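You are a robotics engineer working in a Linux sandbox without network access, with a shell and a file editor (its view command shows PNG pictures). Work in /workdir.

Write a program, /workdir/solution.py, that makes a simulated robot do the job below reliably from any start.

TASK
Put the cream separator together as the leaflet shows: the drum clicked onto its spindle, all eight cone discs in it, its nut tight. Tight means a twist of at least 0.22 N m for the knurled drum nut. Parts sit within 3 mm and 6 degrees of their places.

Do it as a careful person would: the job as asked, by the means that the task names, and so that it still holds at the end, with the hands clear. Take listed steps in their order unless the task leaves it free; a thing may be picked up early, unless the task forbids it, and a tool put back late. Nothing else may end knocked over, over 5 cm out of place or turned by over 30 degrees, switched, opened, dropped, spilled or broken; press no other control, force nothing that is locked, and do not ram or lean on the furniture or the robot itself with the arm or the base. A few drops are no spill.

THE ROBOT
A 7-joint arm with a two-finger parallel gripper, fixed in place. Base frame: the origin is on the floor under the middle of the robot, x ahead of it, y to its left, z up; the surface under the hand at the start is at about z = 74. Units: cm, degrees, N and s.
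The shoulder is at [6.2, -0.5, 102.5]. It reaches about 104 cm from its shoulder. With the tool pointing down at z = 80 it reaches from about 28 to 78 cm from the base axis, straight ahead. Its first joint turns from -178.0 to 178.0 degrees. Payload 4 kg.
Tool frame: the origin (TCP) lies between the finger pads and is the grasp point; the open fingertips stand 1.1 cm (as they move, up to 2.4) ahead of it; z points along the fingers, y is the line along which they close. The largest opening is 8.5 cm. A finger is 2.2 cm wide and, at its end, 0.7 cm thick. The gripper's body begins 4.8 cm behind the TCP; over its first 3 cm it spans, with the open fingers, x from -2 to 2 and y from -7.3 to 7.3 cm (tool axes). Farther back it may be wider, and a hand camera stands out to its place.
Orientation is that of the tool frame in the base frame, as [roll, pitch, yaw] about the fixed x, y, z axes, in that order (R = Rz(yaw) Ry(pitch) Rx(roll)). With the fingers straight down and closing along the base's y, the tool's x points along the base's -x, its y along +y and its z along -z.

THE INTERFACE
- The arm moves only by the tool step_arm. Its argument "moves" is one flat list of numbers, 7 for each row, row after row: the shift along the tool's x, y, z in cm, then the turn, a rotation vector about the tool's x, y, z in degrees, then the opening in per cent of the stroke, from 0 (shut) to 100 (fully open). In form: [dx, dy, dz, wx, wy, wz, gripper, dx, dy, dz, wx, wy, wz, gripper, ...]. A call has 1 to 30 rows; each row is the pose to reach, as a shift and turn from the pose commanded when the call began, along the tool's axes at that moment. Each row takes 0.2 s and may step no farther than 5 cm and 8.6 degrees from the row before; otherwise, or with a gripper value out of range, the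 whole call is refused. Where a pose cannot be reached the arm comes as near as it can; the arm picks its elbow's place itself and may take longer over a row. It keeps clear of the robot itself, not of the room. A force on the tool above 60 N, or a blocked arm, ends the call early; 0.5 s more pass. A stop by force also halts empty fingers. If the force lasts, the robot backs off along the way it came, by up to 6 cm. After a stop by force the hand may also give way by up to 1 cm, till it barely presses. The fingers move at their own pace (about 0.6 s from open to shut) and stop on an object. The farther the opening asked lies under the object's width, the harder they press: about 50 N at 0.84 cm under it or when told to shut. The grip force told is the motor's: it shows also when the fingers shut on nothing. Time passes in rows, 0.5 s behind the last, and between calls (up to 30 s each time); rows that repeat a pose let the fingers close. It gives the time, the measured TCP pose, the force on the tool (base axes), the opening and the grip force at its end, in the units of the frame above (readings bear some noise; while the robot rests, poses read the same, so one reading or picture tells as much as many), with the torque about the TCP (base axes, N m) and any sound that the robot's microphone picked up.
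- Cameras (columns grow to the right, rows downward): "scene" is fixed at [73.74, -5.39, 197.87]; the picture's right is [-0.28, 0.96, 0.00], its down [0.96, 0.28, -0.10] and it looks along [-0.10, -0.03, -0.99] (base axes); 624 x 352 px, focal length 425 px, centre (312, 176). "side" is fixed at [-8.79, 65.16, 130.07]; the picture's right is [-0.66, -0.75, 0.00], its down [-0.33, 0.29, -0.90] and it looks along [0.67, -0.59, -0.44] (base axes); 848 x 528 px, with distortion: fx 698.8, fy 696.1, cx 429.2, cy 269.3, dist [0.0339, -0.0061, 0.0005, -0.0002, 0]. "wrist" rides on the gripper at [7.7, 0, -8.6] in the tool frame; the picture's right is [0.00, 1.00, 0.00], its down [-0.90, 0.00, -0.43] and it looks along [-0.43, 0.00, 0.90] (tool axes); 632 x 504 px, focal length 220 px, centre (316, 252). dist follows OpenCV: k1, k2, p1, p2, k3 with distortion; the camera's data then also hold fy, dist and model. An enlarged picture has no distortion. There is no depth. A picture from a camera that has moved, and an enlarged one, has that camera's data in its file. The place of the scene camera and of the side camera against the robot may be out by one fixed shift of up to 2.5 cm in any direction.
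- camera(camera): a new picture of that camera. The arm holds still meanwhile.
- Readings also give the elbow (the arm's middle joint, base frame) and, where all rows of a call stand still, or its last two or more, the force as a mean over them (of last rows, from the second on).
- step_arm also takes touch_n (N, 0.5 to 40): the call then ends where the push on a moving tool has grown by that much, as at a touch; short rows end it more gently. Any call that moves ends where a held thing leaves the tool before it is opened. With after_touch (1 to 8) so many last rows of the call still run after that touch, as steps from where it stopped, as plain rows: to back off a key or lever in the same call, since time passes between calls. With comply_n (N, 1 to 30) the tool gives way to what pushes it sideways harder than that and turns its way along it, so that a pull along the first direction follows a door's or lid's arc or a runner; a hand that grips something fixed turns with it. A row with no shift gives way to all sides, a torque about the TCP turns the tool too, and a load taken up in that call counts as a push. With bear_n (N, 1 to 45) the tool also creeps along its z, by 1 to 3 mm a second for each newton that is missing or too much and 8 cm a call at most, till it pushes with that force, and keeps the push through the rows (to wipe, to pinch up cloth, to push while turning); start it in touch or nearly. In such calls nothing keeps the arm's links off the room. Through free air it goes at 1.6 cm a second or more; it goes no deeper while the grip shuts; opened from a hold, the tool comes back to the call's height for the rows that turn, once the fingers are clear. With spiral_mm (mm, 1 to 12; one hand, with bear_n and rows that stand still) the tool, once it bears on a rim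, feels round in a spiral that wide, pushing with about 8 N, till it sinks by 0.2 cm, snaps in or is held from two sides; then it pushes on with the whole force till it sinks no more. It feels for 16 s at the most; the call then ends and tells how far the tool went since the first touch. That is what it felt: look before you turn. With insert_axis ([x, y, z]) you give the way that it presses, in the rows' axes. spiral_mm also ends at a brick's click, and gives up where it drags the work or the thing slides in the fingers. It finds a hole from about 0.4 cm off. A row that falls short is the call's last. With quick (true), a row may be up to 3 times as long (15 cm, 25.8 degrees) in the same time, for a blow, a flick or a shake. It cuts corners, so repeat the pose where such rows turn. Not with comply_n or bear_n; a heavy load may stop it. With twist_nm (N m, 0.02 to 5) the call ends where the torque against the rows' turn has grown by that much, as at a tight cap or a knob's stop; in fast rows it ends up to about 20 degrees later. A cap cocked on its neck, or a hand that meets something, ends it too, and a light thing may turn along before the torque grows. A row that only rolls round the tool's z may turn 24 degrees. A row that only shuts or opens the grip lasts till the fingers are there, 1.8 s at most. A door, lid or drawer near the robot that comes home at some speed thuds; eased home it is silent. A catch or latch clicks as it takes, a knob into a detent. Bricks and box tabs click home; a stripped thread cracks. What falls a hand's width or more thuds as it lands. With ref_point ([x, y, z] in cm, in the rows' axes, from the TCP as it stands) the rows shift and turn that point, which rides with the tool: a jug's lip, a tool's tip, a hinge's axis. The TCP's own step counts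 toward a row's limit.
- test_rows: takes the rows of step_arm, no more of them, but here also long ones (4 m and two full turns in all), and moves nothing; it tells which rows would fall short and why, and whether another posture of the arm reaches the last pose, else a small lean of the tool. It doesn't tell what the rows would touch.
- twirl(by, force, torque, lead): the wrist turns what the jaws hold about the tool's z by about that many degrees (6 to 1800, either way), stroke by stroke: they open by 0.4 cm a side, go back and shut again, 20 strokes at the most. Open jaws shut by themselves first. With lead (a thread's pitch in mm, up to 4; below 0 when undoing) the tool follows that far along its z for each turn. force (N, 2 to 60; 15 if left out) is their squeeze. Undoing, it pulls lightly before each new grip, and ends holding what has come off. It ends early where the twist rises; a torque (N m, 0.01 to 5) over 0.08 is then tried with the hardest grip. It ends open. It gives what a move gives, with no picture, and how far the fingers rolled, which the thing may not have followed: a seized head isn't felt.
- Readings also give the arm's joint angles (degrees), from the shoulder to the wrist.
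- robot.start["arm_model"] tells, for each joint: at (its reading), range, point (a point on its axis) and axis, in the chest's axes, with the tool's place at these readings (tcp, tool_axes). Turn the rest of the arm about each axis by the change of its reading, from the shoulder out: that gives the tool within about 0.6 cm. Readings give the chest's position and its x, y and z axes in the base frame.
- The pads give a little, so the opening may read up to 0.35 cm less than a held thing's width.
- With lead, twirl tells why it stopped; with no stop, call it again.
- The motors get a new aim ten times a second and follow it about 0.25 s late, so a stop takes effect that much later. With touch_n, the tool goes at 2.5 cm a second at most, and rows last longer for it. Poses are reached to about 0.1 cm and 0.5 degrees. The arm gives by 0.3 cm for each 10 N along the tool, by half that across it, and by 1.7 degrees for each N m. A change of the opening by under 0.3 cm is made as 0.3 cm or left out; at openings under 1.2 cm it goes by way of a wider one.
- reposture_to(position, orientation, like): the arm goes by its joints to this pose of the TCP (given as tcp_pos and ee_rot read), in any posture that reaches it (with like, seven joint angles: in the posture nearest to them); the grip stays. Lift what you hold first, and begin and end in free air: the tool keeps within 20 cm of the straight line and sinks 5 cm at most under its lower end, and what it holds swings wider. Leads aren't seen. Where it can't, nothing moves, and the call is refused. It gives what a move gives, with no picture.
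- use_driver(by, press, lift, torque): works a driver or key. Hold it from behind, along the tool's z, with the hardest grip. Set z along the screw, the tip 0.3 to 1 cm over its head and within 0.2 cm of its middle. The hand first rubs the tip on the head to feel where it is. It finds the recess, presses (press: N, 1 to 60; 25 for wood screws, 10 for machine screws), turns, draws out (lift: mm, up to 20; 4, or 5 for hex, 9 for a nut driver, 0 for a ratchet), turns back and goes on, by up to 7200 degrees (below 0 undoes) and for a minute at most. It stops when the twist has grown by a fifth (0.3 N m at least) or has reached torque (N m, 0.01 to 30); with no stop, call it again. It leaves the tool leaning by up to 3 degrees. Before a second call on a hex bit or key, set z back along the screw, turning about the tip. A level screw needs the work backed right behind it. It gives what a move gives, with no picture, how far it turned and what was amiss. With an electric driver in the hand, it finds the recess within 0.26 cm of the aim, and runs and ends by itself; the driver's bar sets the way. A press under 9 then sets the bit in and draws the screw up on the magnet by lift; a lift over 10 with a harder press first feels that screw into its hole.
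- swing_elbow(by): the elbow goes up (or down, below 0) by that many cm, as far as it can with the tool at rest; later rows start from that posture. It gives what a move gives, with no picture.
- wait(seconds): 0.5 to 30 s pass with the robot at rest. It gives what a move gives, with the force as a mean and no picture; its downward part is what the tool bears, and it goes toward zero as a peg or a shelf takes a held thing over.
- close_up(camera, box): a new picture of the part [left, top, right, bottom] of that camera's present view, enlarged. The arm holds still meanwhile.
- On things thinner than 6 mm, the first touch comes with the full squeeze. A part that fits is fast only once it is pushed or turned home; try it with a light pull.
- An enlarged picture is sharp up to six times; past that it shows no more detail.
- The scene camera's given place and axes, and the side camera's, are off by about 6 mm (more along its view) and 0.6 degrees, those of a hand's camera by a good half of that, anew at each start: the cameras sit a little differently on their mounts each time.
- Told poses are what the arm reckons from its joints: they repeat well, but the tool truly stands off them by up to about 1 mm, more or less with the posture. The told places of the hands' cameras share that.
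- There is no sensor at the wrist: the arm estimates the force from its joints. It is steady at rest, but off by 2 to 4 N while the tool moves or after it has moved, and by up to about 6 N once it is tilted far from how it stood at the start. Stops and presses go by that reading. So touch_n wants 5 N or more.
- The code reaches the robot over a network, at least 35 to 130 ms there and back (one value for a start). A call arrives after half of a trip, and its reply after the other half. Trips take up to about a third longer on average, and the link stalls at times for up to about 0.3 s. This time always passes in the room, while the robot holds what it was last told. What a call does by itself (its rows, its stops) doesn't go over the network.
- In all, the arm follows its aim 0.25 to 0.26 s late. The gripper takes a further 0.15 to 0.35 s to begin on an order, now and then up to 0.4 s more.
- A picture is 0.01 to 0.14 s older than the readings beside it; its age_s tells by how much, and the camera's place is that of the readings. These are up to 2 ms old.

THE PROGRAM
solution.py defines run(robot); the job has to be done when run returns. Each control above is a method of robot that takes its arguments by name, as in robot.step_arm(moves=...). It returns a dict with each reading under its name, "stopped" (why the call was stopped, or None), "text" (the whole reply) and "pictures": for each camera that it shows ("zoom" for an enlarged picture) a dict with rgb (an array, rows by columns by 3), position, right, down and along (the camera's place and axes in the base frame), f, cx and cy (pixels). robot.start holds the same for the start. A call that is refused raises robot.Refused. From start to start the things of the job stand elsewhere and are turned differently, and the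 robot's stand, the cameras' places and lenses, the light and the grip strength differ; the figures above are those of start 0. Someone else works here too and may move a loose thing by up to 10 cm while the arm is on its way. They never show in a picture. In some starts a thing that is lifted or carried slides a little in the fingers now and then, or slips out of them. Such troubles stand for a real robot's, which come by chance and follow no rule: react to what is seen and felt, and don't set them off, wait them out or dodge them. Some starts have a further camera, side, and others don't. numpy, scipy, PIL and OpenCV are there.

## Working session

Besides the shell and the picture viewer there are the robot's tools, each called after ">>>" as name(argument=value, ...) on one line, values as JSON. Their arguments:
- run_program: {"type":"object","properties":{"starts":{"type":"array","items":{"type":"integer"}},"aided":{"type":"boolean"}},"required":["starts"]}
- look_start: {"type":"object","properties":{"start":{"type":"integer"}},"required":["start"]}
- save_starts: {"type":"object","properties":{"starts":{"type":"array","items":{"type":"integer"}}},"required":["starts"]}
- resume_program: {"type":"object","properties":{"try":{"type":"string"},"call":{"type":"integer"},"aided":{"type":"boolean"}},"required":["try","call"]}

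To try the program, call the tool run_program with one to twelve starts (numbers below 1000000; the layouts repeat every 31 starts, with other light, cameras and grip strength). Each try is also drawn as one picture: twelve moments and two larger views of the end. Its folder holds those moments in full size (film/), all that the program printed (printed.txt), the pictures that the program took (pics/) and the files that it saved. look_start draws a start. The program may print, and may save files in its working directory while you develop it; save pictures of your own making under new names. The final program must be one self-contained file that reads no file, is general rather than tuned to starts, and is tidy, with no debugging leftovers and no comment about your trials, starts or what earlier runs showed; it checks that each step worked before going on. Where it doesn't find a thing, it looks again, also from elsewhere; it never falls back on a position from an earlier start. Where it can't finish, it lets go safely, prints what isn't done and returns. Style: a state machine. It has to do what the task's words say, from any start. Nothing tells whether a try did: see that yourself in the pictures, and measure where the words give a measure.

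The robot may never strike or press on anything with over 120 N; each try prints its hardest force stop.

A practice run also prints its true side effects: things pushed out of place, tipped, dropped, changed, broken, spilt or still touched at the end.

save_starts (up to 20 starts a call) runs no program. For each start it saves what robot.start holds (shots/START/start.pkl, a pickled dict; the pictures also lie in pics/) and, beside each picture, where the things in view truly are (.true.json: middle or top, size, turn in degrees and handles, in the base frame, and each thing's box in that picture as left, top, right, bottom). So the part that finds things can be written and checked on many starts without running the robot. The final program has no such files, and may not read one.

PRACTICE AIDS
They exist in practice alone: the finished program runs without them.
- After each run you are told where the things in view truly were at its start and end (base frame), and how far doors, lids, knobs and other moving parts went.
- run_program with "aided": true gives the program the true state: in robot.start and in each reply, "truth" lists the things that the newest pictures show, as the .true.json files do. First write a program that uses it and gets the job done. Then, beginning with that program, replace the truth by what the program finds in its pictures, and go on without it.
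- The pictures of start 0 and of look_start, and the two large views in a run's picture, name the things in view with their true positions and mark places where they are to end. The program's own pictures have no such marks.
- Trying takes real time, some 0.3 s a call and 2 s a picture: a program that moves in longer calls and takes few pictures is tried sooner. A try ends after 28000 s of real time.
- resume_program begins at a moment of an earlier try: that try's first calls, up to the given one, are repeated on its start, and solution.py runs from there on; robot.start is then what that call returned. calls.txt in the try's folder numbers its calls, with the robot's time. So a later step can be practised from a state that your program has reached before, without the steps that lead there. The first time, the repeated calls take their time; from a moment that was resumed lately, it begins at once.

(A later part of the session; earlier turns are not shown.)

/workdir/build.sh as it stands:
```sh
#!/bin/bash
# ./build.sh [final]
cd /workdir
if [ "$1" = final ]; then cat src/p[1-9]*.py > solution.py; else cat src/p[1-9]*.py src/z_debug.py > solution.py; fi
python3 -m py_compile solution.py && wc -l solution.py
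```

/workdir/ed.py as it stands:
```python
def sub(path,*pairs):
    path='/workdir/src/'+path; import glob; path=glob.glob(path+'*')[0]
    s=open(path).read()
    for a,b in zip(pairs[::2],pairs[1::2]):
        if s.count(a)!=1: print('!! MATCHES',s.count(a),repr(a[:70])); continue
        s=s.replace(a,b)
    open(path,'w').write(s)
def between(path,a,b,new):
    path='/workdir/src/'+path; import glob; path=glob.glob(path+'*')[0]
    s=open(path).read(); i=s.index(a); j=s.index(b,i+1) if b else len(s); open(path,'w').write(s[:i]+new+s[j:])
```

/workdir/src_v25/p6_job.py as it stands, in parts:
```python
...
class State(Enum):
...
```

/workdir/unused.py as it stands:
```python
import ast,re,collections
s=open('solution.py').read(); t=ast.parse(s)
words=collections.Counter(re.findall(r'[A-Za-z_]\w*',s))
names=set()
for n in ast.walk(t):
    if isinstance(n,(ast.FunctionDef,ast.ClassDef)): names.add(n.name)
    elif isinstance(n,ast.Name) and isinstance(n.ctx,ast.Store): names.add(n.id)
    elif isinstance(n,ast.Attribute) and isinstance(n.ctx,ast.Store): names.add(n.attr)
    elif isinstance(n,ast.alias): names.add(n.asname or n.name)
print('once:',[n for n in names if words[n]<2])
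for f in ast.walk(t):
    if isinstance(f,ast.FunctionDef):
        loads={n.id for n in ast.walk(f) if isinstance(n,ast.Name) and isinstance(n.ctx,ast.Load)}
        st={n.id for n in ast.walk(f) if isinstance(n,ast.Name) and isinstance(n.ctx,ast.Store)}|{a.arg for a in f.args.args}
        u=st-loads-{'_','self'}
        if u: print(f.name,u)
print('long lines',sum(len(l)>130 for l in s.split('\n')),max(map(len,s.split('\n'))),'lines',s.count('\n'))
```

```bash
cd /workdir && cat src/p6_job.py
```

```text
# ---------------------------------------------------------------- the job

@dataclass
class Step:
    """A part and its place: the height of its foot over the housing's, and its heading from the label."""
    shape: Shape
    height: float
    heading: float = 0.0
    drops: tuple = (0.0, 0.0)   # how far it may slide down the drum's tube by itself, at least and at most
    entry: float = 0.8          # how far over its place the close fit begins
    proud: float = 0.0          # how far over its place it comes to rest until it is fastened


DISC_PITCH = 0.6
STEPS = [
    Step(DRUM, 6.3, entry=1.5, proud=0.6), Step(RING, 8.55, drops=(0.55, 2.6)),
    *(Step(DISC, 9.15 + k * DISC_PITCH, drops=(0.2, 4.6), entry=7.15 - k * DISC_PITCH) for k in range(8)),
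    Step(NECKED, 9.15 + 8 * DISC_PITCH, drops=(0.0, 0.8), entry=2.35),
    Step(HOOD, 9.1, entry=1.3), Step(NUT, 17.9, proud=0.8),
    Step(MILK, 9.5, heading=-60), Step(CREAM, 17.1, heading=60), Step(CHAMBER, 19.9), Step(FLOAT, 20.2),
    Step(TANK, 22.9), Step(PLUG, 23.2, entry=1.5, proud=1.4)]
SEARCH_ORDER = [TANK, MILK, CREAM, CHAMBER, NECKED, RING, FLOAT, PLUG, HOOD, NUT, DISC, DRUM]
NUT_TORQUE, NUT_PITCH = 0.35, 1.75     # N m, mm
NUT_STROKE, NUT_STROKES = 130, 24
LIKELY, CERTAIN = 0.55, 0.7     # supports of a fit
SEARCH_REACH = 7.0
TRIES = 6                       # setbacks that one step may have
MOVES = 16                      # and moves that it may take


class State(Enum):
    SURVEY = auto()
    CHOOSE = auto()
    SEARCH = auto()
    PLAN = auto()
    APPROACH = auto()
    GRASP = auto()
    CARRY = auto()
    SET = auto()
    FASTEN = auto()
    RELEASE = auto()
    CHECK = auto()
    JUDGE = auto()
    RECOVER = auto()
    FINISH = auto()


class Job:
    """The state machine. Each state is a method that returns the next state."""

    def __init__(self, robot):
        self.arm = Arm(robot)
        self.scene = Scene()
        self.planner = Planner(self.scene)
        self.steps = list(STEPS)
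        self.part = None            # the body that is being worked on
        self.pick = self.place = None
        self.final = False          # whether this move ends in the part's place
        self.held = None            # the part, in the tool's frame
        self.lost_at = None         # where it left the hand by mishap
        self.aside = np.zeros(3)    # the shift with which the last disc slid onto the tube
        self.fastened = False       # whether the part of the present step has been pressed home or tightened
        self.setbacks = 0           # in the present step
        self.moves = 0              # likewise

    def run(self):
        state = State.SURVEY
        while state is not State.FINISH:
            try:
                state = getattr(self, state.name.lower())()
            except Exception as setback:
                print(f'{state.name.lower()}: {setback}')
                if state in (State.APPROACH, State.GRASP):
                    self.planner.failed.append(self.pick.tool)
                self.setbacks += 1
                state = State.FINISH if self.setbacks > TRIES + 2 else State.RECOVER
        self.finish()

    # ------------------------------------------------------------ states

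    def survey(self):
        """Looks over the whole table, each time from other places, and finds the parts that are still to go in."""
        arm, scene = self.arm, self.scene
        arm.rise(self.safe_height())
        arm.opening = 0.0
        ahead, height, count = ((45, 44, 5), (48, 41, 5), (43, 43, 6))[self.setbacks % 3]
        views = [Pose(about_z(180) @ DOWN @ about_y(13), np.array([ahead, y, TABLE + height]))
                 for y in np.linspace(-42, 42, count)]
        arm.repost(views[0])
        pictures = []
        for view in views:
            arm.go(view, step=4.5)
            pictures.append(arm.picture())
        scene.loose = []
        if not scene.board:
            scene.lay_out(pictures)
            self.calibrate()
        scene.lay_out(pictures)
        for shape in SEARCH_ORDER:
            scene.find_standing(shape, self.missing(shape))
        if not scene.board:
            scene.find_fixtures()
            self.setbacks = 0
        scene.find_fallen([shape for shape in SEARCH_ORDER for _ in range(self.missing(shape))])
        return State.CHOOSE

    def choose(self):
        """Takes a part for the next step, and looks closely at it unless it stands as usual."""
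        if not self.steps:
            return State.FINISH
        shape = self.steps[0].shape
        if self.missing(shape):
            return State.SEARCH
        self.part = part = self.candidates()[0]
        astray = shape in ON_BOARD and not self.scene.is_racked(shape, part.middle)
        if (self.setbacks or shape.nose or astray or part.pose.tilt > 20) and not self.inspect(part):
            if not self.setbacks:
                raise Setback(f'the {shape.name} is not where it was')
            self.scene.loose.remove(part)
            return State.CHOOSE
        return State.PLAN

    def search(self):
        """Looks for a part that the survey did not show: where something unknown lies, in its place and where it fell."""
        scene, shape, goal = self.scene, self.steps[0].shape, self.goal()
        places = [np.array([*blob.mean(0), TABLE]) for blob in scene.strays()[:3]] + [goal.p]
        if self.lost_at is not None:
            below = np.array([*self.lost_at[:2], TABLE])
            places = [goal.p, below, *places[:-1], *(below + circle(1.6 * SEARCH_REACH, 0, np.arange(0, 360, 60)))]
        best = 0.0
        for place in places:
            pictures = self.views(place + circle(SEARCH_REACH + shape.radius, shape.height / 2 + 1, np.arange(0, 360, 20)))
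            found = pictures and scene.find_near(shape, place, SEARCH_REACH, pictures)
            support = self.inspect(found.body) if found else 0.0
            if support > best:
                best, self.part = support, found.body
            if best >= CERTAIN:
                break
        if not best:
            raise Setback(f'the {shape.name} was not found')
        if self.misfit(self.part, goal) < 1:
            return State.JUDGE
        scene.loose.append(self.part)
        return State.PLAN

    def plan(self):
        """Plans the next move: of a part to its place if that can be done in one, else one that prepares for it."""
        self.moves += 1
        for part in [self.part] + [body for body in self.candidates() if body is not self.part]:
            move = self.final_move(part)
            self.final = move is not None
            move = move or self.preparing_move(part)
            if not move:
                part, move = self.planner.clearing(part, lambda body: self.final_move(body) or self.preparing_move(body))
            if move and self.moves <= MOVES:
                self.part, (self.pick, self.place) = part, move
                return State.APPROACH
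        raise Setback(f'no hold was found for the {self.part.shape.name}')

    def approach(self):
        """Comes down over the part, looking from three heights."""
        arm, part, pick = self.arm, self.part, self.pick
        arm.opening = pick.hold.grip.open
        over = pick.tool.shifted(pick.rise * pick.way)
        high = (within_reach(over.raised(max(0, TABLE + level - over.p[2]))) for level in (18, 15, 12))
        self.travel(next((tool for tool in high if posture(tool) is not None), over))
        self.check_surroundings()
        arm.go(over, touch_n=12)
        pictures = [arm.picture_of(part, 2.5)]
        self.locate(part, pictures, 1.5)
        if angle_between(part.pose.axis, pick.part.axis) > 25:
            return State.PLAN
        arm.go(self.grasp_pose().shifted(2.5 * pick.way), touch_n=12)
        pictures.append(arm.picture_of(part))
        self.locate(part, pictures, 0.3)
        last = fit(part, pictures[1:], (0.05, 0.05, 0.05, 0.5, 0.5), self.scene.bodies(but=part), reach=0.1)
        if last.support < 0.42 or angle_between(part.pose.axis, pick.part.axis) > 25:
            raise Setback(f'the {part.shape.name} has moved')
        return State.GRASP

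    def grasp(self):
        arm, part, grip = self.arm, self.part, self.pick.hold.grip
        tool = self.grasp_pose()
        arm.go(tool.shifted(2.2 * self.pick.way))
        arm.go(tool, step=0.4, touch_n=9)
        arm.settle(tool)
        arm.set_opening(grip.width - grip.squeeze)
        self.check_grip()
        self.held = Body(part.shape, arm.pose.inverse() * part.pose)
        self.scene.loose.remove(part)
        if self.final and self.awaits_fastening(part):
            return State.FASTEN
        arm.go(tool.raised(self.pick.rise), step=1.2)
        self.measure_held()
        return State.CARRY

    def carry(self):
        self.travel(self.set_pose().raised(self.place.rise))
        return State.SET

    def set(self):
        """Lowers the part onto its place. Where it catches, it is lifted, measured anew and tried a little aside."""
        arm, place = self.arm, self.place
        step = self.steps[0] if self.final else Step(self.part.shape, 0.0)
        for aside in [self.aside, *circle(0.11, 0, [180, 0]), np.zeros(3), *circle(0.12, 0, [120, 240, 60, 300])]:
            self.measure_held()
            tool = self.set_pose().shifted(aside)
            arm.settle(tool.raised(min(place.rise - 0.7, arm.pose.p[2] - tool.p[2])))
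            self.lower(tool, place.drop, step.entry)
            self.check_grip()
            if arm.pose.p[2] - tool.p[2] < place.drop + step.proud + (0.35 if self.final else 0.8):
                self.aside = aside * (step.shape is DISC)
                return State.FASTEN if step.proud else State.RELEASE
            arm.go(arm.aim.raised(1.2), step=0.6)
        raise Setback(f'the {self.part.shape.name} catches on its way down')

    def fasten(self):
        """Tightens the nut, or presses the drum or the plug home."""
        shape = self.part.shape
        self.fastened = self.tighten() if shape is NUT else self.press()
        if not self.fastened:
            self.let_go()
            raise Setback(f'the {shape.name} did not get fast')
        return State.RELEASE

    def release(self):
        self.let_go()
        return State.CHECK

    def check(self):
        """Sees whether the part is where it was to go."""
        part, goal = self.part, self.place.rest
        part.pose = goal
        if part.shape.nose or not self.sighting(part, [self.arm.picture_of(part)], 0.5) or self.misfit(part, goal) > 0.8:
            part.pose = goal
            if not self.inspect(part):
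                raise Setback(f'the {part.shape.name} is not where it was put')
        if self.final:
            return State.JUDGE
        self.scene.loose.append(part)
        return State.PLAN if part.shape is self.steps[0].shape else State.CHOOSE

    def judge(self):
        """Ends the step if its part sits right; if not, the part is taken up again."""
        part, goal = self.part, self.goal()
        if self.misfit(part, goal) < 1 and (self.fastened or not self.steps[0].proud):
            self.scene.stack.append(Body(part.shape, goal))
            self.steps.pop(0)
            self.setbacks, self.moves, self.lost_at, self.fastened, self.planner.failed = 0, 0, None, False, []
            return State.CHOOSE
        print(f'check: the {part.shape.name} does not sit right')
        self.setbacks, self.fastened = self.setbacks + 1, False
        self.scene.loose.append(part)
        return State.FINISH if self.setbacks > TRIES else State.PLAN

    def recover(self):
        """Frees the hand and takes it up, for a new start from the survey."""
        arm = self.arm
        if self.held:
            if self.is_gripped():
                self.put_down()
            self.lost_at = (arm.pose * self.held.pose).p
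        self.held = None
        if self.pick:
            arm.set_opening(max(arm.width, self.pick.hold.grip.open))
        arm.rise(self.safe_height())
        return State.FINISH if self.setbacks > TRIES else State.SURVEY

    def finish(self):
        """Takes the hand clear and tells what is left."""
        with suppress(Setback):
            self.arm.rise(self.arm.pose.p[2] + 6)
        if self.steps:
            print('not done:', ', '.join(dict.fromkeys(step.shape.name for step in self.steps)))

    # ------------------------------------------------------------ looking

    def missing(self, shape):
        return sum(step.shape is shape for step in self.steps) - sum(body.shape is shape for body in self.scene.loose)

    def candidates(self):
        """The loose parts that the next step can use: those off their racks first, then the nearest."""
        scene = self.scene
        return sorted((body for body in scene.loose if body.shape is self.steps[0].shape), key=lambda body: (
            scene.is_racked(body.shape, body.middle), np.linalg.norm(body.middle - scene.stack[0].middle)))

    def calibrate(self):
        """Finds the housing, and from several views of it the camera's true place on the hand."""
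        arm, scene = self.arm, self.scene
        found = scene.plan.standing(HOUSING, TABLE)
        if not found:
            raise Setback('the housing was not found')
        housing, pictures = found[0][0], []
        scene.stack = [housing]
        for view in ((28, 88, 10, -36), (26, 60, 30, 0), (36, 0, 12, 0), (26, -40, -12, 0), (24, -88, 12, 0)):
            self.travel(arm.viewpoint(housing.pose.p + 8 * UP, *view))
            pictures.append(arm.picture_of(housing))
        found = fit_with_mount(housing, pictures)
        if found.support < 0.75:
            raise Setback('the views of the housing do not agree')
        rim = colours_at(found.body.pose.to_world(circle(6.6, HOUSING.height, np.arange(0, 360, 10))), pictures, [])
        arm.mount.gains *= IVORY / np.exp(tint(np.median(rim, axis=0)))
        housing, score = headed(found.body, pictures)
        if score < 0.25:
            raise Setback('the label of the housing was not made out')
        scene.stack = [housing]

    def check_surroundings(self):
        """Makes sure that the things near the part are still where they were."""
        picture = self.arm.picture()
        for body in self.scene.loose:
            others = self.scene.bodies(but=body)
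            near = np.linalg.norm(body.middle - self.part.middle) < body.shape.radius + 14
            if near and in_view(picture, body, others) > 0.7:
                score = best_shift(body, [picture], level_shifts(1.0, 0.15), others)[1]
                if score < 0.25 and not self.setbacks:
                    raise Setback(f'the {body.shape.name} is not where it was')

    def views(self, points, but=None):
        """Pictures of some points from the three places from which the least of them is hidden."""
        arm, middle, options = self.arm, points.mean(0), []
        for view in ((-20, 12, -18), (0, 12, 0), (20, 12, 18), (0, -8, 0), (0, 32, 0)):
            tools = (arm.viewpoint(middle, points[:, 2].max() - middle[2] + far, *view) for far in range(24, 45, 4))
            for tool in tools:
                if posture(tool) is not None and hand_room([tool], arm.width, self.scene.things()) > 2:
                    seen = in_sight(points, (tool * arm.mount.pose).p, self.scene.bodies(but)).mean()
                    options.append((min(seen, 0.8), tool))
                    break
        pictures = []
        for _, tool in sorted(options, key=lambda option: -option[0])[:3]:
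            self.travel(tool)
            pictures.append(arm.picture(points + 3.0 * unit(points - middle)))
        return pictures

    def inspect(self, body):
        """Takes a closer look at a part, which may lie otherwise than was thought. Returns the support for it, or 0."""
        pictures = self.views(body.pose.to_world(body.shape.skin), but=body)
        if not pictures:
            return 0.0
        found = self.refit(body, pictures, 1.5)
        if found.support < 0.85:
            other = self.scene.find_near(body.shape, body.middle, 3.0, pictures, but=body)
            if other and other.quality > found.quality + 0.03:
                body.pose = other.body.pose
        support = self.sighting(body, pictures, 1.5)
        if support and body.shape.nose:
            body.pose = headed(body, pictures, self.scene.bodies(but=body))[0].pose
        return support * (not self.scene.is_known(body, body))

    def refit(self, body, pictures, reach):
        """The best fit of a resting body within reach of its pose."""
        others, first = self.scene.bodies(but=body), Body(body.shape, squared(body))
        yaws = (0, -3, 3, -6, 6, -10, 10) if 20 < body.pose.tilt < 160 and reach > 1 else (0,)
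        trials = [(Body(body.shape, upright(0, 0, 0, yaw).about(body.middle) * first.pose), level_shifts(reach, 0.1)) for yaw in yaws]
        found = best_fits([first, *likeliest(trials, pictures, others, 0.08, 3)], pictures, resting_slack(first), others)[0]
        return right_way_round(found, pictures, others) if body.shape is NUT else found

    def sighting(self, body, pictures, reach):
        """The support with which the pictures show a body near its pose, which is then corrected; or 0."""
        found = self.refit(body, pictures, reach)
        if found.support < LIKELY or not shows_its_colour(found.body, pictures, self.scene.bodies(but=body)):
            return 0.0
        body.pose = self.scene.grounded(found.body)
        return found.support

    def locate(self, body, pictures, reach):
        if not self.sighting(body, pictures, reach):
            raise Setback(f'the {body.shape.name} is not where it should be')

    @staticmethod
    def misfit(body, goal):
        """How far a body is off its goal; 1 is the most that will do."""
        off = goal.to_local(body.pose.p)
        heading = abs(bearing(body.pose.R[:, 0] @ goal.R)) if body.shape.nose else 0.0
        return max(np.hypot(*off[:2]) / 0.3, abs(off[2]) / 0.35, angle_between(body.pose.axis, goal.axis) / 5, heading / 4)

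    def awaits_fastening(self, body):
        """Whether a body stands on its place and only needs to be pressed home or tightened."""
        goal, proud = self.goal(), self.steps[0].proud
        return proud and self.misfit(body, goal.raised(np.clip(body.pose.p[2] - goal.p[2], 0, proud))) < 1

    def is_gripped(self):
        return abs(self.arm.width - self.pick.hold.grip.width + 0.1) < min(0.45, self.pick.hold.grip.width / 2)

    def check_grip(self):
        if not self.is_gripped():
            raise Setback(f'the {self.part.shape.name} is not in the fingers')

    def is_home(self):
        self.measure_held()
        return (self.arm.pose * self.held.pose).p[2] < self.place.part.p[2] + 0.2

    def measure_held(self):
        """Finds out how the part sits in the fingers, in which it may have slid or swung."""
        self.arm.rest()
        self.check_grip()
        hand, hold = self.arm.pose, self.pick.hold
        body = Body(self.held.shape, hand * self.held.pose)
        pictures = [self.arm.picture_of(body)]
        slides = level_shifts(0.9, 0.1) @ hand.R.T[[0, 2, 1]]
        swings = [hand * Pose(turn([x, y, 0]), np.zeros(3)).about(hold.on_pad) * self.held.pose
                  for x in ((-6, -3, 0, 3, 6) if hold.grip.radius else (0,)) for y in range(-20, 21, 4)]
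        guesses = likeliest([(Body(body.shape, pose), slides) for pose in swings], pictures, (), 0.07, 5)
        found, other = (best_fits(bodies, pictures, (0.3, 0.3, 0.3, 3, 3), reach=0.25)[0] for bodies in ([body], guesses))
        found = other if other.quality > found.quality + (0.04 if other.quality > 0.5 else 0.13) else found
        if found.support < (LIKELY if abs(hold.lean) < 45 else 0.35):
            raise Setback(f'the {body.shape.name} does not sit right in the fingers')
        self.held = Body(body.shape, hand.inverse() * found.body.pose)

    # ------------------------------------------------------------ moving

    def goal(self):
        step = self.steps[0]
        return self.scene.stack[0].pose.raised(step.height).spun(step.heading)

    def safe_height(self):
        """A height at which the hand is clear of everything, even if the present part is on the stack."""
        return max([body.top + self.steps[0].shape.height + 6 for body in self.scene.stack] + [TABLE + 30])

    def final_move(self, body):
        """The stations for taking a part straight to its place, or None."""
        if body.shape is DRUM and body.pose.tilt > 20:
            return None
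        goal = self.goal()
        rise = max(other.top for other in self.scene.stack) - goal.p[2] + 1.5
        return next(self.planner.moves(body, [goal], rise, self.steps[0].drops, 0 if body.shape is NUT else 48), None)

    def preparing_move(self, body):
        """The stations for a move after which a part is easier to take to its place, or None."""
        def stopover(moved):
            return self.planner.stopover(moved, self.final_move)

        def onward(moved):
            return self.final_move(moved) or stopover(moved)

        return stopover(body) or (self.planner.turnabout(body, onward) if body.pose.tilt > 20 else None)

    def grasp_pose(self):
        """The planned hold, on the part as it was last seen."""
        planned, seen = self.pick.part, self.part.pose
        moved = Pose(swing(planned.axis, seen.axis) @ planned.R, seen.p)
        tool = moved * self.pick.hold.tool
        return Pose(self.pick.tool.R, tool.p) if planned.gap(moved)[1] < 3 else tool

    def set_pose(self):
        """The tool pose that puts the part, as it sits in the fingers, where it is to go."""
        goal, held, planned = self.place.part, self.held.pose, self.place.tool.R
        R = goal.R @ held.R.T if self.held.shape.nose else swing(planned @ held.axis, goal.axis) @ planned
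        return Pose(R, goal.p - R @ held.p)

    def lower(self, tool, end, entry):
        """Goes down to a height over a pose, slowly at the height entry and at the end, unless it touches before."""
        height, way = self.arm.pose.p[2] - tool.p[2], []
        while height > end:
            height -= 0.1 if abs(height - entry - 0.15) < 0.65 else 0.15 if height < end + 0.7 else 0.4
            way.append(tool.raised(max(height, end - 0.05)))
        self.arm.follow(way, touch_n=6.5)

    def tighten(self):
        """Turns the nut down, stroke by stroke. Tells whether the twist rose to the full torque twice running."""
        arm, first, tight = self.arm, self.arm.pose, 0
        travel = first.p[2] - self.set_pose().p[2]
        for stroke in range(1, NUT_STROKES):
            stopped = arm.call('twirl', by=NUT_STROKE, force=20, torque=NUT_TORQUE, lead=NUT_PITCH)['stopped']
            tight = tight + 1 if stopped else 0
            if stopped and 'torque' not in stopped or tight == 2:
                return 'torque' in stopped
            arm.opening = arm.width
            middle = first.raised(-min(stroke * NUT_STROKE / 360 * NUT_PITCH / 10, travel))
            arm.go(middle, middle.spun(-NUT_STROKE / 2))
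        return False

    def press(self):
        """Presses the held part down. Tells whether it went home, which the drum does with a click."""
        arm = self.arm
        for force in (25, 45, 45, 45, 45):
            arm.follow([arm.aim] * 5, bear_n=force, insert_axis=(-UP @ arm.aim.R).tolist())
            if arm.reply.get('heard') if self.part.shape is DRUM else self.is_home():
                return True
        return self.is_home()

    def let_go(self):
        arm, place = self.arm, self.place
        arm.set_opening(place.hold.grip.open)
        self.held, self.lost_at = None, place.rest.p
        arm.go(arm.aim.shifted(max(place.tool.p[2] + place.rise - arm.aim.p[2], 4.0) * place.way), step=1.5)

    def put_down(self):
        """Lowers what the hand holds until it touches: where it is if the table is free there, else on a free spot."""
        arm, shape, things = self.arm, self.held.shape, self.scene.things()
        body = Body(shape, arm.pose * self.held.pose)
        skin = body.pose.to_world(shape.skin)
        hang, sinks = arm.pose.p[2] - skin[:, 2].min(), np.linspace(0, TABLE + 1.2 - skin[:, 2].min(), 16)
        free = (self.scene.plan.at(self.scene.top, skin).all() and room(skin + sinks[:, None, None] * UP, 0, things) > 0.8
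                and hand_room([arm.pose.raised(sink) for sink in sinks], self.pick.hold.grip.open, things) > 0.5)
        overs = [within_reach(arm.pose.shifted([*(spot - body.middle[:2]), TABLE + hang + 4.0 - arm.pose.p[2]]))
                 for spot in self.planner.free_spots(body, shape.radius + 5.0) if not free]
        for over in overs:
            with suppress(Setback):
                if self.is_gripped() and hand_room([over, over.raised(-2.0)], self.pick.hold.grip.open, things) > 0.5:
                    self.travel(over)
                    break
        if self.is_gripped():
            self.lower(arm.pose.raised(TABLE + hang - arm.pose.p[2]), -0.5, 0.8)

    def travel(self, goal):
        arm = self.arm
        arm.go(*self.planner.route(arm.pose, arm.joints, goal, max(arm.opening, arm.width), self.held))


def run(robot):
    Job(robot).run()
```

```bash
cd /workdir && cat src/p5_plan.py src/p4_arm.py
```

```text
# ---------------------------------------------------------------- planning

def room(points, radii, things, axis=None):
    """The least gap between some balls and the things or the table."""
    gaps = points[..., 2] - TABLE
    rough = points.reshape(-1, 3)[::min(7, points.size // 30 + 1)]
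    for thing in things:
        if thing.distance(rough).min() < 9:
            gaps = np.minimum(gaps, thing.distance(points))
    return (gaps - radii).min(axis)


def hand_room(tools, opening, things, spare=0.25, axis=None):
    """The least gap round the hand at these poses. All but its fingers need some room to spare."""
    fingers, rest = hand_balls(round(opening, 1))
    balls = np.concatenate([fingers, rest + [0, 0, 0, spare]])
    return room(np.stack([tool.to_world(balls[:, :3]) for tool in tools]), balls[:, 3], things, axis)


def least_cost(start, goal, grip, lean, tip):
    """What a move costs at the least, for the tool's tilt at its two ends."""
    tilts = np.array([start.tilt, goal.tilt + tip]) - abs(lean)
    return np.sum((tilts / 25) ** 2) + 2 * grip.cost + (tip / 20) ** 2 if np.abs(tilts).max() < 80 else np.inf


@dataclass(frozen=True)
class Hold:
    """A grip, the side from which it is taken, and the tool's lean about the line on which it closes."""
    grip: Grip
    side: float
    lean: float

    @property
    def on_pad(self):
        """The place of contact in the tool's frame."""
        return np.array([-np.sign(self.lean) * self.grip.corner, 0, fingertip(self.grip.width) - self.grip.bite])

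    @property
    def tool(self):
        """The tool's pose in the part's frame."""
        R = about_z(self.side) @ DOWN @ about_y(self.lean)
        contact = about_z(self.side) @ [0, self.grip.radius, self.grip.height]
        return Pose(R, contact - R @ self.on_pad)

    def suits(self, shape):
        """Whether the shut hand meets the part with its pads alone."""
        aloft = upright(0, 0, 10 * TABLE)
        return hand_room([aloft * self.tool], self.grip.width, [Body(shape, aloft)], spare=0) > -0.35

    def tipped(self, shape, pose, angle):
        """An upright pose, tipped about the rim of its foot so that the tool leans less by that angle."""
        side, way = about_z(self.side), np.sign(self.lean)
        return pose * Pose(side @ about_y(-way * angle) @ side.T, np.zeros(3)).about(side @ [-way * shape.foot, 0, 0])


@dataclass
class Station:
    """Where the hand takes a part or lets it go."""
    hold: Hold
    rest: Pose          # how the part rests there
    part: Pose          # how it is held there, which differs if it is let go tipped and falls onto its foot
    rise: float         # how high over it the hand comes and leaves
    drop: float         # how far over its place the part is let go, as the hand gets no lower
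    way: np.ndarray     # the direction in which the open hand comes clear of the part
    cost: float

    @property
    def tool(self):
        return self.part * self.hold.tool


def squared(body, yaw=0.0):
    """The pose of a body whose heading does not matter, spun to a yaw or, if it is tilted, so that its y is level."""
    pose = body.pose
    if body.shape.nose:
        return pose
    return pose.spun(yaw - bearing(pose.R[:, 0]) if abs(pose.axis[2]) > 0.997 else bearing(pose.R[2]) + 180)


class Planner:
    """Chooses holds that suit both ends of a move, and ways on which nothing is touched."""

    def __init__(self, scene):
        self.scene = scene
        self.failed = []        # the tool poses at which taking a part went wrong

    def station(self, shape, rest, hold, rise, things, drops, tip):
        pose = hold.tipped(shape, rest, tip)
        tool = pose * hold.tool
        if abs(tool.R[2, 1]) > 0.7 or tool.axis[2] > 0.05:
            return None
        joints = posture(tool)
        if joints is None or room(forearm(joints), FOREARM_RADIUS, things) < 0:
            return None
        for drop in np.arange(drops[0], drops[1] + 0.1, 0.4):
            if all(hand_room([tool.raised(drop)], opening, things) > 0.1 for opening in (hold.grip.open, hold.grip.width)):
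                break
        else:
            return None
        straight = [tool.raised(height) for height in np.linspace(drop, rise, 7)]
        jaws = tool.R[:, 1]
        for detour, way in ((0, UP), (1, unit(UP - jaws[2] * jaws)), (3, -tool.axis)):
            tools = [straight[0].shifted(distance * way) for distance in (rise - drop) * np.linspace(0, 1, 12) ** 1.5]
            tools += [tools[-1].raised(height) for height in (1.5, 3, 5, 7) if detour]
            if hand_room(tools, hold.grip.open, [Body(shape, pose.raised(drop))]) > 0.05 + 0.5 * abs(way @ jaws):
                break
        else:
            return None
        postures = [joints, posture(straight[-1]), posture(tools[-1])]
        gap = hand_room(straight + tools * bool(detour), hold.grip.open, things)
        if gap < 0.1 or any(joints is None for joints in postures):
            return None
        cost = max(map(strain, postures)) + (angle_between(-tool.axis, UP) / 25) ** 2 + 0.5 * drop + 0.5 / min(gap, 2.0)
        cost += hold.grip.cost + (tip / 20) ** 2 + detour
        cost += min(max(0, -hold.lean) / 12, 5)     # the camera sees best from above
        cost += 8 * jaws[2] ** 2                    # jaws that close level leave the part where it lies
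        cost += 6 * sum(np.all(np.array(tool.gap(failed)) < [2.5, 25]) for failed in self.failed)
        return Station(hold, rest, pose, rise, drop, way, cost)

    def stations(self, body, grip, lean, rise, things, drops=(0, 0), tip=0):
        """The stations for a grip and a lean, from all sides that work."""
        pose = squared(body, bearing(self.scene.board.pose.R[:, 0]))
        found = (self.station(body.shape, pose, Hold(grip, side, lean), rise, things, drops, tip) for side in range(0, 360, 15))
        return [station for station in found if station]

    def moves(self, body, goals, rise, drops=(0, 0), max_lean=180, tips=(0,)):
        """Yields the best pair of stations for each of the goals to which a body can be moved."""
        shape, things, picks = body.shape, self.scene.things(but=body), {}
        grips = [replace(grip, radius=radius) for grip in shape.grips for radius in {grip.radius, -grip.radius}]
        options = [(grip, lean, tip) for grip in grips for size in grip.leans for lean in {size, -size} for tip in tips
                   if tip <= size <= max_lean and Hold(grip, 0, lean).suits(shape)]
        for goal in goals:
            best = np.inf, None
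            for least, (grip, lean, tip) in sorted(((least_cost(body.pose, goal, *option), option) for option in options),
                                                   key=lambda entry: entry[0]):
                if least >= best[0] - 0.5:
                    break
                if (grip, lean) not in picks:
                    picks[grip, lean] = self.stations(body, grip, lean, PICK_RISE, things)
                places = picks[grip, lean] and self.stations(
                    Body(shape, goal), grip, lean, rise, things, TIPPED_DROPS if tip else drops, tip)
                for pick, place in itertools.product(picks[grip, lean], places):
                    if (not shape.nose or pick.hold.side == place.hold.side) and pick.cost + place.cost < best[0]:
                        best = pick.cost + place.cost, (pick, place)
            if best[1]:
                yield best[1]

    def first_move(self, body, goals, onward, **options):
        """The move to the first of the goals from which onward(body) finds a plan, or None."""
        moves = self.moves(body, goals, STOPOVER_RISE, **options)
        return next((move for move in moves if self.supposing(body, move[1].rest, onward)), None)

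    def free_spots(self, body, radius):
        """Places on the bare table with that much room round them, the handiest first."""
        scene, plan = self.scene, self.scene.plan
        inside = ndimage.distance_transform_edt(scene.top)[::10, ::10] * Plan.CELL
        places = np.dstack([plan.xy[::10, ::10], np.full(inside.shape, TABLE + 0.5)])
        gaps = np.min([inside + 1] + [thing.distance(places + z * UP) for thing in scene.things(but=body)
                                      for z in (0, 3, 7)], axis=0)
        cost = (np.abs(np.linalg.norm(places[..., :2] - SHOULDER[:2], axis=-1) - 52) / 6) ** 2 \
            + np.linalg.norm(places - body.middle, axis=-1) / 15 - np.minimum(gaps - radius, 7) / 1.5
        spots = []
        for place in places[gaps > radius][np.argsort(cost[gaps > radius])]:
            if all(np.linalg.norm(place[:2] - spot) > 7 for spot in spots):
                spots.append(place[:2])
        return spots[:6]

    def stopover(self, body, onward):
        """A move that stands a part on the table, or the ring on its rack, so that onward(body) finds a plan."""
        shape = body.shape
        if shape is RING:
            return self.first_move(body, [upright(*rack) for kind, rack in self.scene.racks if kind is RING], onward)
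        if shape.toppling < 10:
            return None
        yaws = bearing(body.pose.R[:, 0]) + np.array([0, 60, -60, 120, -120, 180] if shape.nose else [0])
        goals = [upright(*spot, TABLE, yaw) for spot in self.free_spots(body, shape.radius + (5.0 if shape.blocks else 2.0))
                 for yaw in yaws]
        squat = body.pose.tilt > 60 and shape.toppling > 55
        tips = [tip for tip in (0, 20, 35, 50, 60) if tip < shape.toppling - 8] if squat else [0]
        return self.first_move(body, goals, onward, tips=tips)

    def turnabout(self, body, onward):
        """A move that takes a part that is not upright into the open, so that onward(body) finds a plan."""
        shape, goals = body.shape, []
        spots = self.free_spots(body, max(shape.height / 2, shape.radius) + 2)[:3]
        for rest, spot in itertools.product(shape.rests()[1:], spots):
            for yaw in (90, -90, 0, 45, -45) if rest.tilt < 179 or shape.nose else (0,):
                goal = upright(0, 0, TABLE, bearing(spot - SHOULDER[:2]) + yaw) * rest
                goals.append(goal.shifted([*(spot - Body(shape, goal).middle[:2]), 0]))
        return self.first_move(body, goals, onward, drops=(0, 1.2))

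    def clearing(self, body, onward):
        """A loose neighbour that keeps onward(body) from finding a plan, and a move that takes it out of the way."""
        near = sorted((other for other in self.scene.loose if other is not body and other.shape not in ON_BOARD),
                      key=lambda other: other.distance(body.middle[None])[0])
        for other in near[:3]:
            if self.supposing(other, other.pose.raised(-50), lambda _: onward(body)):
                move = self.stopover(other, lambda _: onward(body))
                if move:
                    return other, move
        return body, None

    @staticmethod
    def supposing(body, pose, plan):
        """What a plan would be if the body stood at that pose."""
        kept, body.pose = body.pose, pose
        try:
            return plan(body)
        finally:
            body.pose = kept

    def route(self, start, joints, goal, opening, held=None):
        """Tool poses that lead to the goal by the joints, and over all things. A held body is carried no higher than needed."""
        things, target = self.scene.things(), posture(goal)
        if target is None:
            raise Setback('a place is out of reach')
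        if np.linalg.norm((goal.p - start.p)[:2]) > 10:
            things.append(LOOSE_LAYER)
        between = np.linspace(joints, target, int(np.abs(target - joints).max() / 6) + 2)[1:-1]
        across = [start, *subdivided([start, *map(pose_at, between), goal], 3.0, 6.0)]
        places = np.array([tool.p for tool in across])
        along = np.r_[0, np.cumsum(np.linalg.norm(np.diff(places[:, :2], axis=0), axis=1))]
        ramps = np.maximum(0, np.abs(along - along[:, None]) - 3.1)
        least = np.maximum(places[:, 2], min(start.p[2], goal.p[2]))
        if held:
            least[1:-1] = least.min()
        while least.max() < TABLE + 58:
            levels = (least - ramps).max(1)
            way = [within_reach(tool.raised(level - tool.p[2])) for tool, level in zip(across, levels)]
            blocked = hand_room(way, opening, things, axis=1) < 1.2
            if held:
                blocked |= room(np.stack([(tool * held.pose).to_world(held.shape.skin) for tool in way]), 0, things, 1) < 1.0
            if not blocked.any():
                return [way[0], *way, way[-1], goal]
            least[blocked] = levels[blocked] + 1.5
        raise Setback('no free way was found')


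PICK_RISE, STOPOVER_RISE = 6.0, 4.0
TIPPED_DROPS = (0.0, 2.4)
LOOSE_LAYER = Block(upright(0, 0, TABLE), (400, 400, 9.0))     # in which a thing may have been moved unseen


# ---------------------------------------------------------------- the arm

SHOULDER = np.array([6.0, 0.0, 102.5])
UPPER_ARM, FOREARM, WRIST_TO_TCP = 42.1, 31.45, 30.95
FOREARM_RADIUS = 7.0        # with room for an elbow that swings aside
JOINT_LIMITS = np.array([175, 126, 175, 145, 175, 117, 175.0])
REACH = 71.8                # of the wrist from the shoulder, short of a stretched elbow


def pose_at(joints):
    upper = about_z(joints[0]) @ about_y(joints[1])
    fore = upper @ about_z(-joints[2]) @ about_y(joints[3])
    tool = fore @ about_z(-joints[4]) @ about_y(joints[5]) @ about_z(180 - joints[6])
    return Pose(tool, SHOULDER + UPPER_ARM * upper[:, 2] + FOREARM * fore[:, 2] + WRIST_TO_TCP * tool[:, 2])


def wrist_of(tool):
    return tool.p - WRIST_TO_TCP * tool.axis - SHOULDER


def posture(tool):
    """The joint angles for a tool pose, with the elbow up; None if it is out of reach."""
    wrist = wrist_of(tool)
    span = np.linalg.norm(wrist)
    if not 20 < span < REACH or np.hypot(*wrist[:2]) < 12:
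        return None
    elbow = np.degrees(np.arccos((span ** 2 - UPPER_ARM ** 2 - FOREARM ** 2) / (2 * UPPER_ARM * FOREARM)))
    shoulder = angle_between(wrist / span, UP) - np.degrees(np.arcsin(FOREARM * np.sin(np.radians(elbow)) / span))
    hand = (about_z(bearing(wrist)) @ about_y(shoulder + elbow)).T @ tool.R @ about_z(180)
    roll = wrap(2 * bearing(hand[:, 2])) / 2
    bent = about_z(-roll) @ hand
    pitch = np.degrees(np.arctan2(bent[0, 2], bent[2, 2]))
    joints = np.array([bearing(wrist), shoulder, 0, elbow, -roll, pitch, -bearing((about_y(-pitch) @ bent)[:, 0])])
    return joints if np.all(np.abs(joints) < JOINT_LIMITS - 5) else None


def forearm(joints):
    """Points along the forearm."""
    elbow = SHOULDER + UPPER_ARM * (about_z(joints[0]) @ about_y(joints[1]))[:, 2]
    return np.linspace(elbow, SHOULDER + wrist_of(pose_at(joints)), 7)


def strain(joints):
    """A cost for postures near the joints' limits or with a stretched elbow."""
    margins = np.append(JOINT_LIMITS - np.abs(joints), joints[3] - 15)
    return np.sum(np.maximum(0, 1 - margins / 30) ** 2) * 3 + (joints[6] / 180) ** 2 + (joints[4] / 120) ** 2


def within_reach(tool):
    """The pose itself, or the nearest one at its height that the wrist reaches."""
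    wrist = wrist_of(tool)
    out = np.hypot(*wrist[:2])
    nearest, farthest = np.sqrt(np.maximum(np.array([29.0, REACH - 0.5]) ** 2 - wrist[2] ** 2, 15.0 ** 2))
    return tool.shifted((np.clip(out, nearest, farthest) - out) * unit(wrist * [1, 1, 0]))


def subdivided(poses, step, angle):
    """The poses that follow the first one, filled in so that no step is longer than given."""
    filled = []
    for a, b in zip(poses, poses[1:]):
        count = int(max(1, *np.ceil(np.array(a.gap(b)) / [step, angle])))
        filled += [a.toward(b, k / count) for k in range(1, count + 1)]
    return filled


class Arm:
    """The robot's controls, in terms of tool poses in the base frame."""

    def __init__(self, robot):
        self.robot = robot
        self.reply = robot.wait(seconds=0.5)
        self.lens = robot.camera(camera='wrist')['pictures']['wrist']
        self.mount = Mount(self.reply, self.lens)
        self.aim = self.pose
        self.opening = FULL_OPENING

    @property
    def pose(self):
        return tool_pose(self.reply)

    @property
    def joints(self):
        return np.array(self.reply['joint angles'], float)

    @property
    def width(self):
        return self.reply['width']

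    def call(self, control, **arguments):
        """Runs a control after which the arm's aim is where it stands."""
        try:
            self.reply = getattr(self.robot, control)(**arguments)
        except self.robot.Refused as refusal:
            raise Setback(f'{control} was refused: {refusal}')
        self.aim = self.pose
        return self.reply

    def follow(self, poses, step=3.0, angle=6.0, **options):
        """Moves through the poses. Returns why it was stopped on the way, if it was."""
        waiting = list(poses)
        while waiting:
            waiting = subdivided([self.aim, *waiting], step, angle)
            batch, waiting = waiting[:30], waiting[30:]
            rows = [[*self.aim.to_local(pose.p), *turn_vector(self.aim.R.T @ pose.R), 100 * self.opening / FULL_OPENING]
                    for pose in batch]
            stopped = self.call('step_arm', moves=[float(value) for row in rows for value in row], **options)['stopped']
            if stopped:
                return stopped
            if np.all(np.array(batch[-1].gap(self.pose)) < [0.25, 1.2]):
                self.aim = batch[-1].toward(self.pose, 0.3)
        return None

    def go(self, *poses, **options):
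        """Moves through the poses, with nothing expected in the way."""
        for way in (poses, poses[-1:], poses[-1:]):
            stopped = self.follow(way, **options)
            if stopped:
                raise Setback(f'the arm was stopped: {stopped}')
            if np.all(np.array(poses[-1].gap(self.pose)) < [0.6, 3.0]):
                return
            self.follow([self.aim])
        raise Setback('the arm did not get to its place')

    def settle(self, pose):
        """Goes to a pose and makes up for what is missing."""
        self.go(pose, step=1.5)
        for _ in range(2):
            if np.any(np.array(pose.gap(self.pose)) > [0.08, 0.6]):
                self.go(self.aim * self.pose.inverse() * self.pose.toward(pose, 0.8))

    def rise(self, height):
        """Goes up to a height, or as near to it as the arm gets."""
        if self.pose.p[2] < height:
            self.follow([within_reach(self.pose.raised(height - self.pose.p[2]))], step=1.5, touch_n=15)

    def rest(self):
        """Lets the arm come to rest, so that its reading holds for the next picture."""
        self.reply = self.robot.wait(seconds=0.5)

    def set_opening(self, opening):
        self.opening = float(np.clip(opening, 0, FULL_OPENING))
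        self.follow([self.aim] * 2)

    def repost(self, pose):
        """Goes by the joints to a pose in free air, with the elbow up."""
        angles = Rotation.from_matrix(pose.R).as_euler('xyz', degrees=True)
        if posture(pose) is None:
            raise Setback('a place is out of reach')
        self.call('reposture_to', position=pose.p.tolist(), orientation=angles.tolist(), like=posture(pose).tolist())

    def picture(self, points=None):
        """A picture of the hand camera, enlarged to the points if some are given."""
        box = np.array([[72, 0], [560, 389.0]])
        if points is not None:
            lens, seen = self.lens, (self.pose * self.mount.pose).to_local(points)
            size = np.array(lens['rgb'].shape[1::-1])
            pixels = np.clip([lens['cx'], lens['cy']] + lens['f'] * seen[:, :2] / np.maximum(seen[:, 2:], 1), 0, size)
            half = size / 2 * np.clip((np.ptp(pixels, axis=0) / size).max(), 0.2, 1)
            middle = np.clip((pixels.min(0) + pixels.max(0)) / 2, half, size - half)
            box = np.array([middle - half, middle + half])
        reply = self.robot.close_up(camera='wrist', box=[int(round(value)) for value in box.ravel()])
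        return Picture(reply['pictures']['zoom'], self.mount, self.width)

    def picture_of(self, body, margin=1.5):
        skin = body.pose.to_world(body.shape.skin)
        return self.picture(skin + margin * unit(skin - body.middle))

    def viewpoint(self, point, distance, yaw=0.0, lean=12.0, aside=0.0):
        """A tool pose from which the camera sees a point. At a lean of 12 it looks straight down on it."""
        R = about_z(bearing(point - SHOULDER) + 180 + yaw) @ DOWN @ about_y(lean)
        sight = R @ about_y(-12) @ turn([aside, 0, 0]) @ UP
        return within_reach(Pose(R, point - distance * sight - R @ self.mount.told.p))
```

```bash
cd /workdir && python3 - <<'E'
from ed import *
sub('p6', "if state in (State.APPROACH, State.GRASP):", "if state in (State.APPROACH, State.GRASP, State.CARRY):")
E
./build.sh final && python3 unused.py; awk 'length>128{print FILENAME": "FNR": "length": "$0}' src/p[1-9]*.py
```

```text
2092 solution.py
once: ['__post_init__', 'release', 'approach', 'recover', 'fasten', 'carry', 'grasp', '__mul__', 'search', 'judge']
long lines 2 142 lines 2092
src/p1_shapes.py: 141: 142:         return self.pose.to_world(np.array(list(itertools.product(np.arange(-0.48, 0.5, 0.25 / self.size[0]), (-0.5, 0.5), [1]))) * self.size)
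src/p2_vision.py: 277: 129:         self.gaps = sliding_window_view(np.int8(np.clip(10 * gaps / self.cell, -99, 99)), np.array(gaps.shape) - 2 * self.margin)
src/p2_vision.py: 297: 130:             ways *= 0.2 + 0.8 * cv2.dilate(np.float32(has_colour(picture.smooth * picture.mount.gains, self.shape.colour)), brush)
src/p2_vision.py: 337: 129:     fits[:2] = [max(found, fit(found.body, pictures, slack, others, 0.2), key=lambda entry: entry.quality) for found in fits[:2]]
src/p3_survey.py: 340: 129:         return any(other.shape is body.shape and np.linalg.norm(other.middle - body.middle) < 0.45 for other in self.bodies(but))
src/p6_job.py: 356: 134:         trials = [(Body(body.shape, upright(0, 0, 0, yaw).about(body.middle) * first.pose), level_shifts(reach, 0.1)) for yaw in yaws]
```

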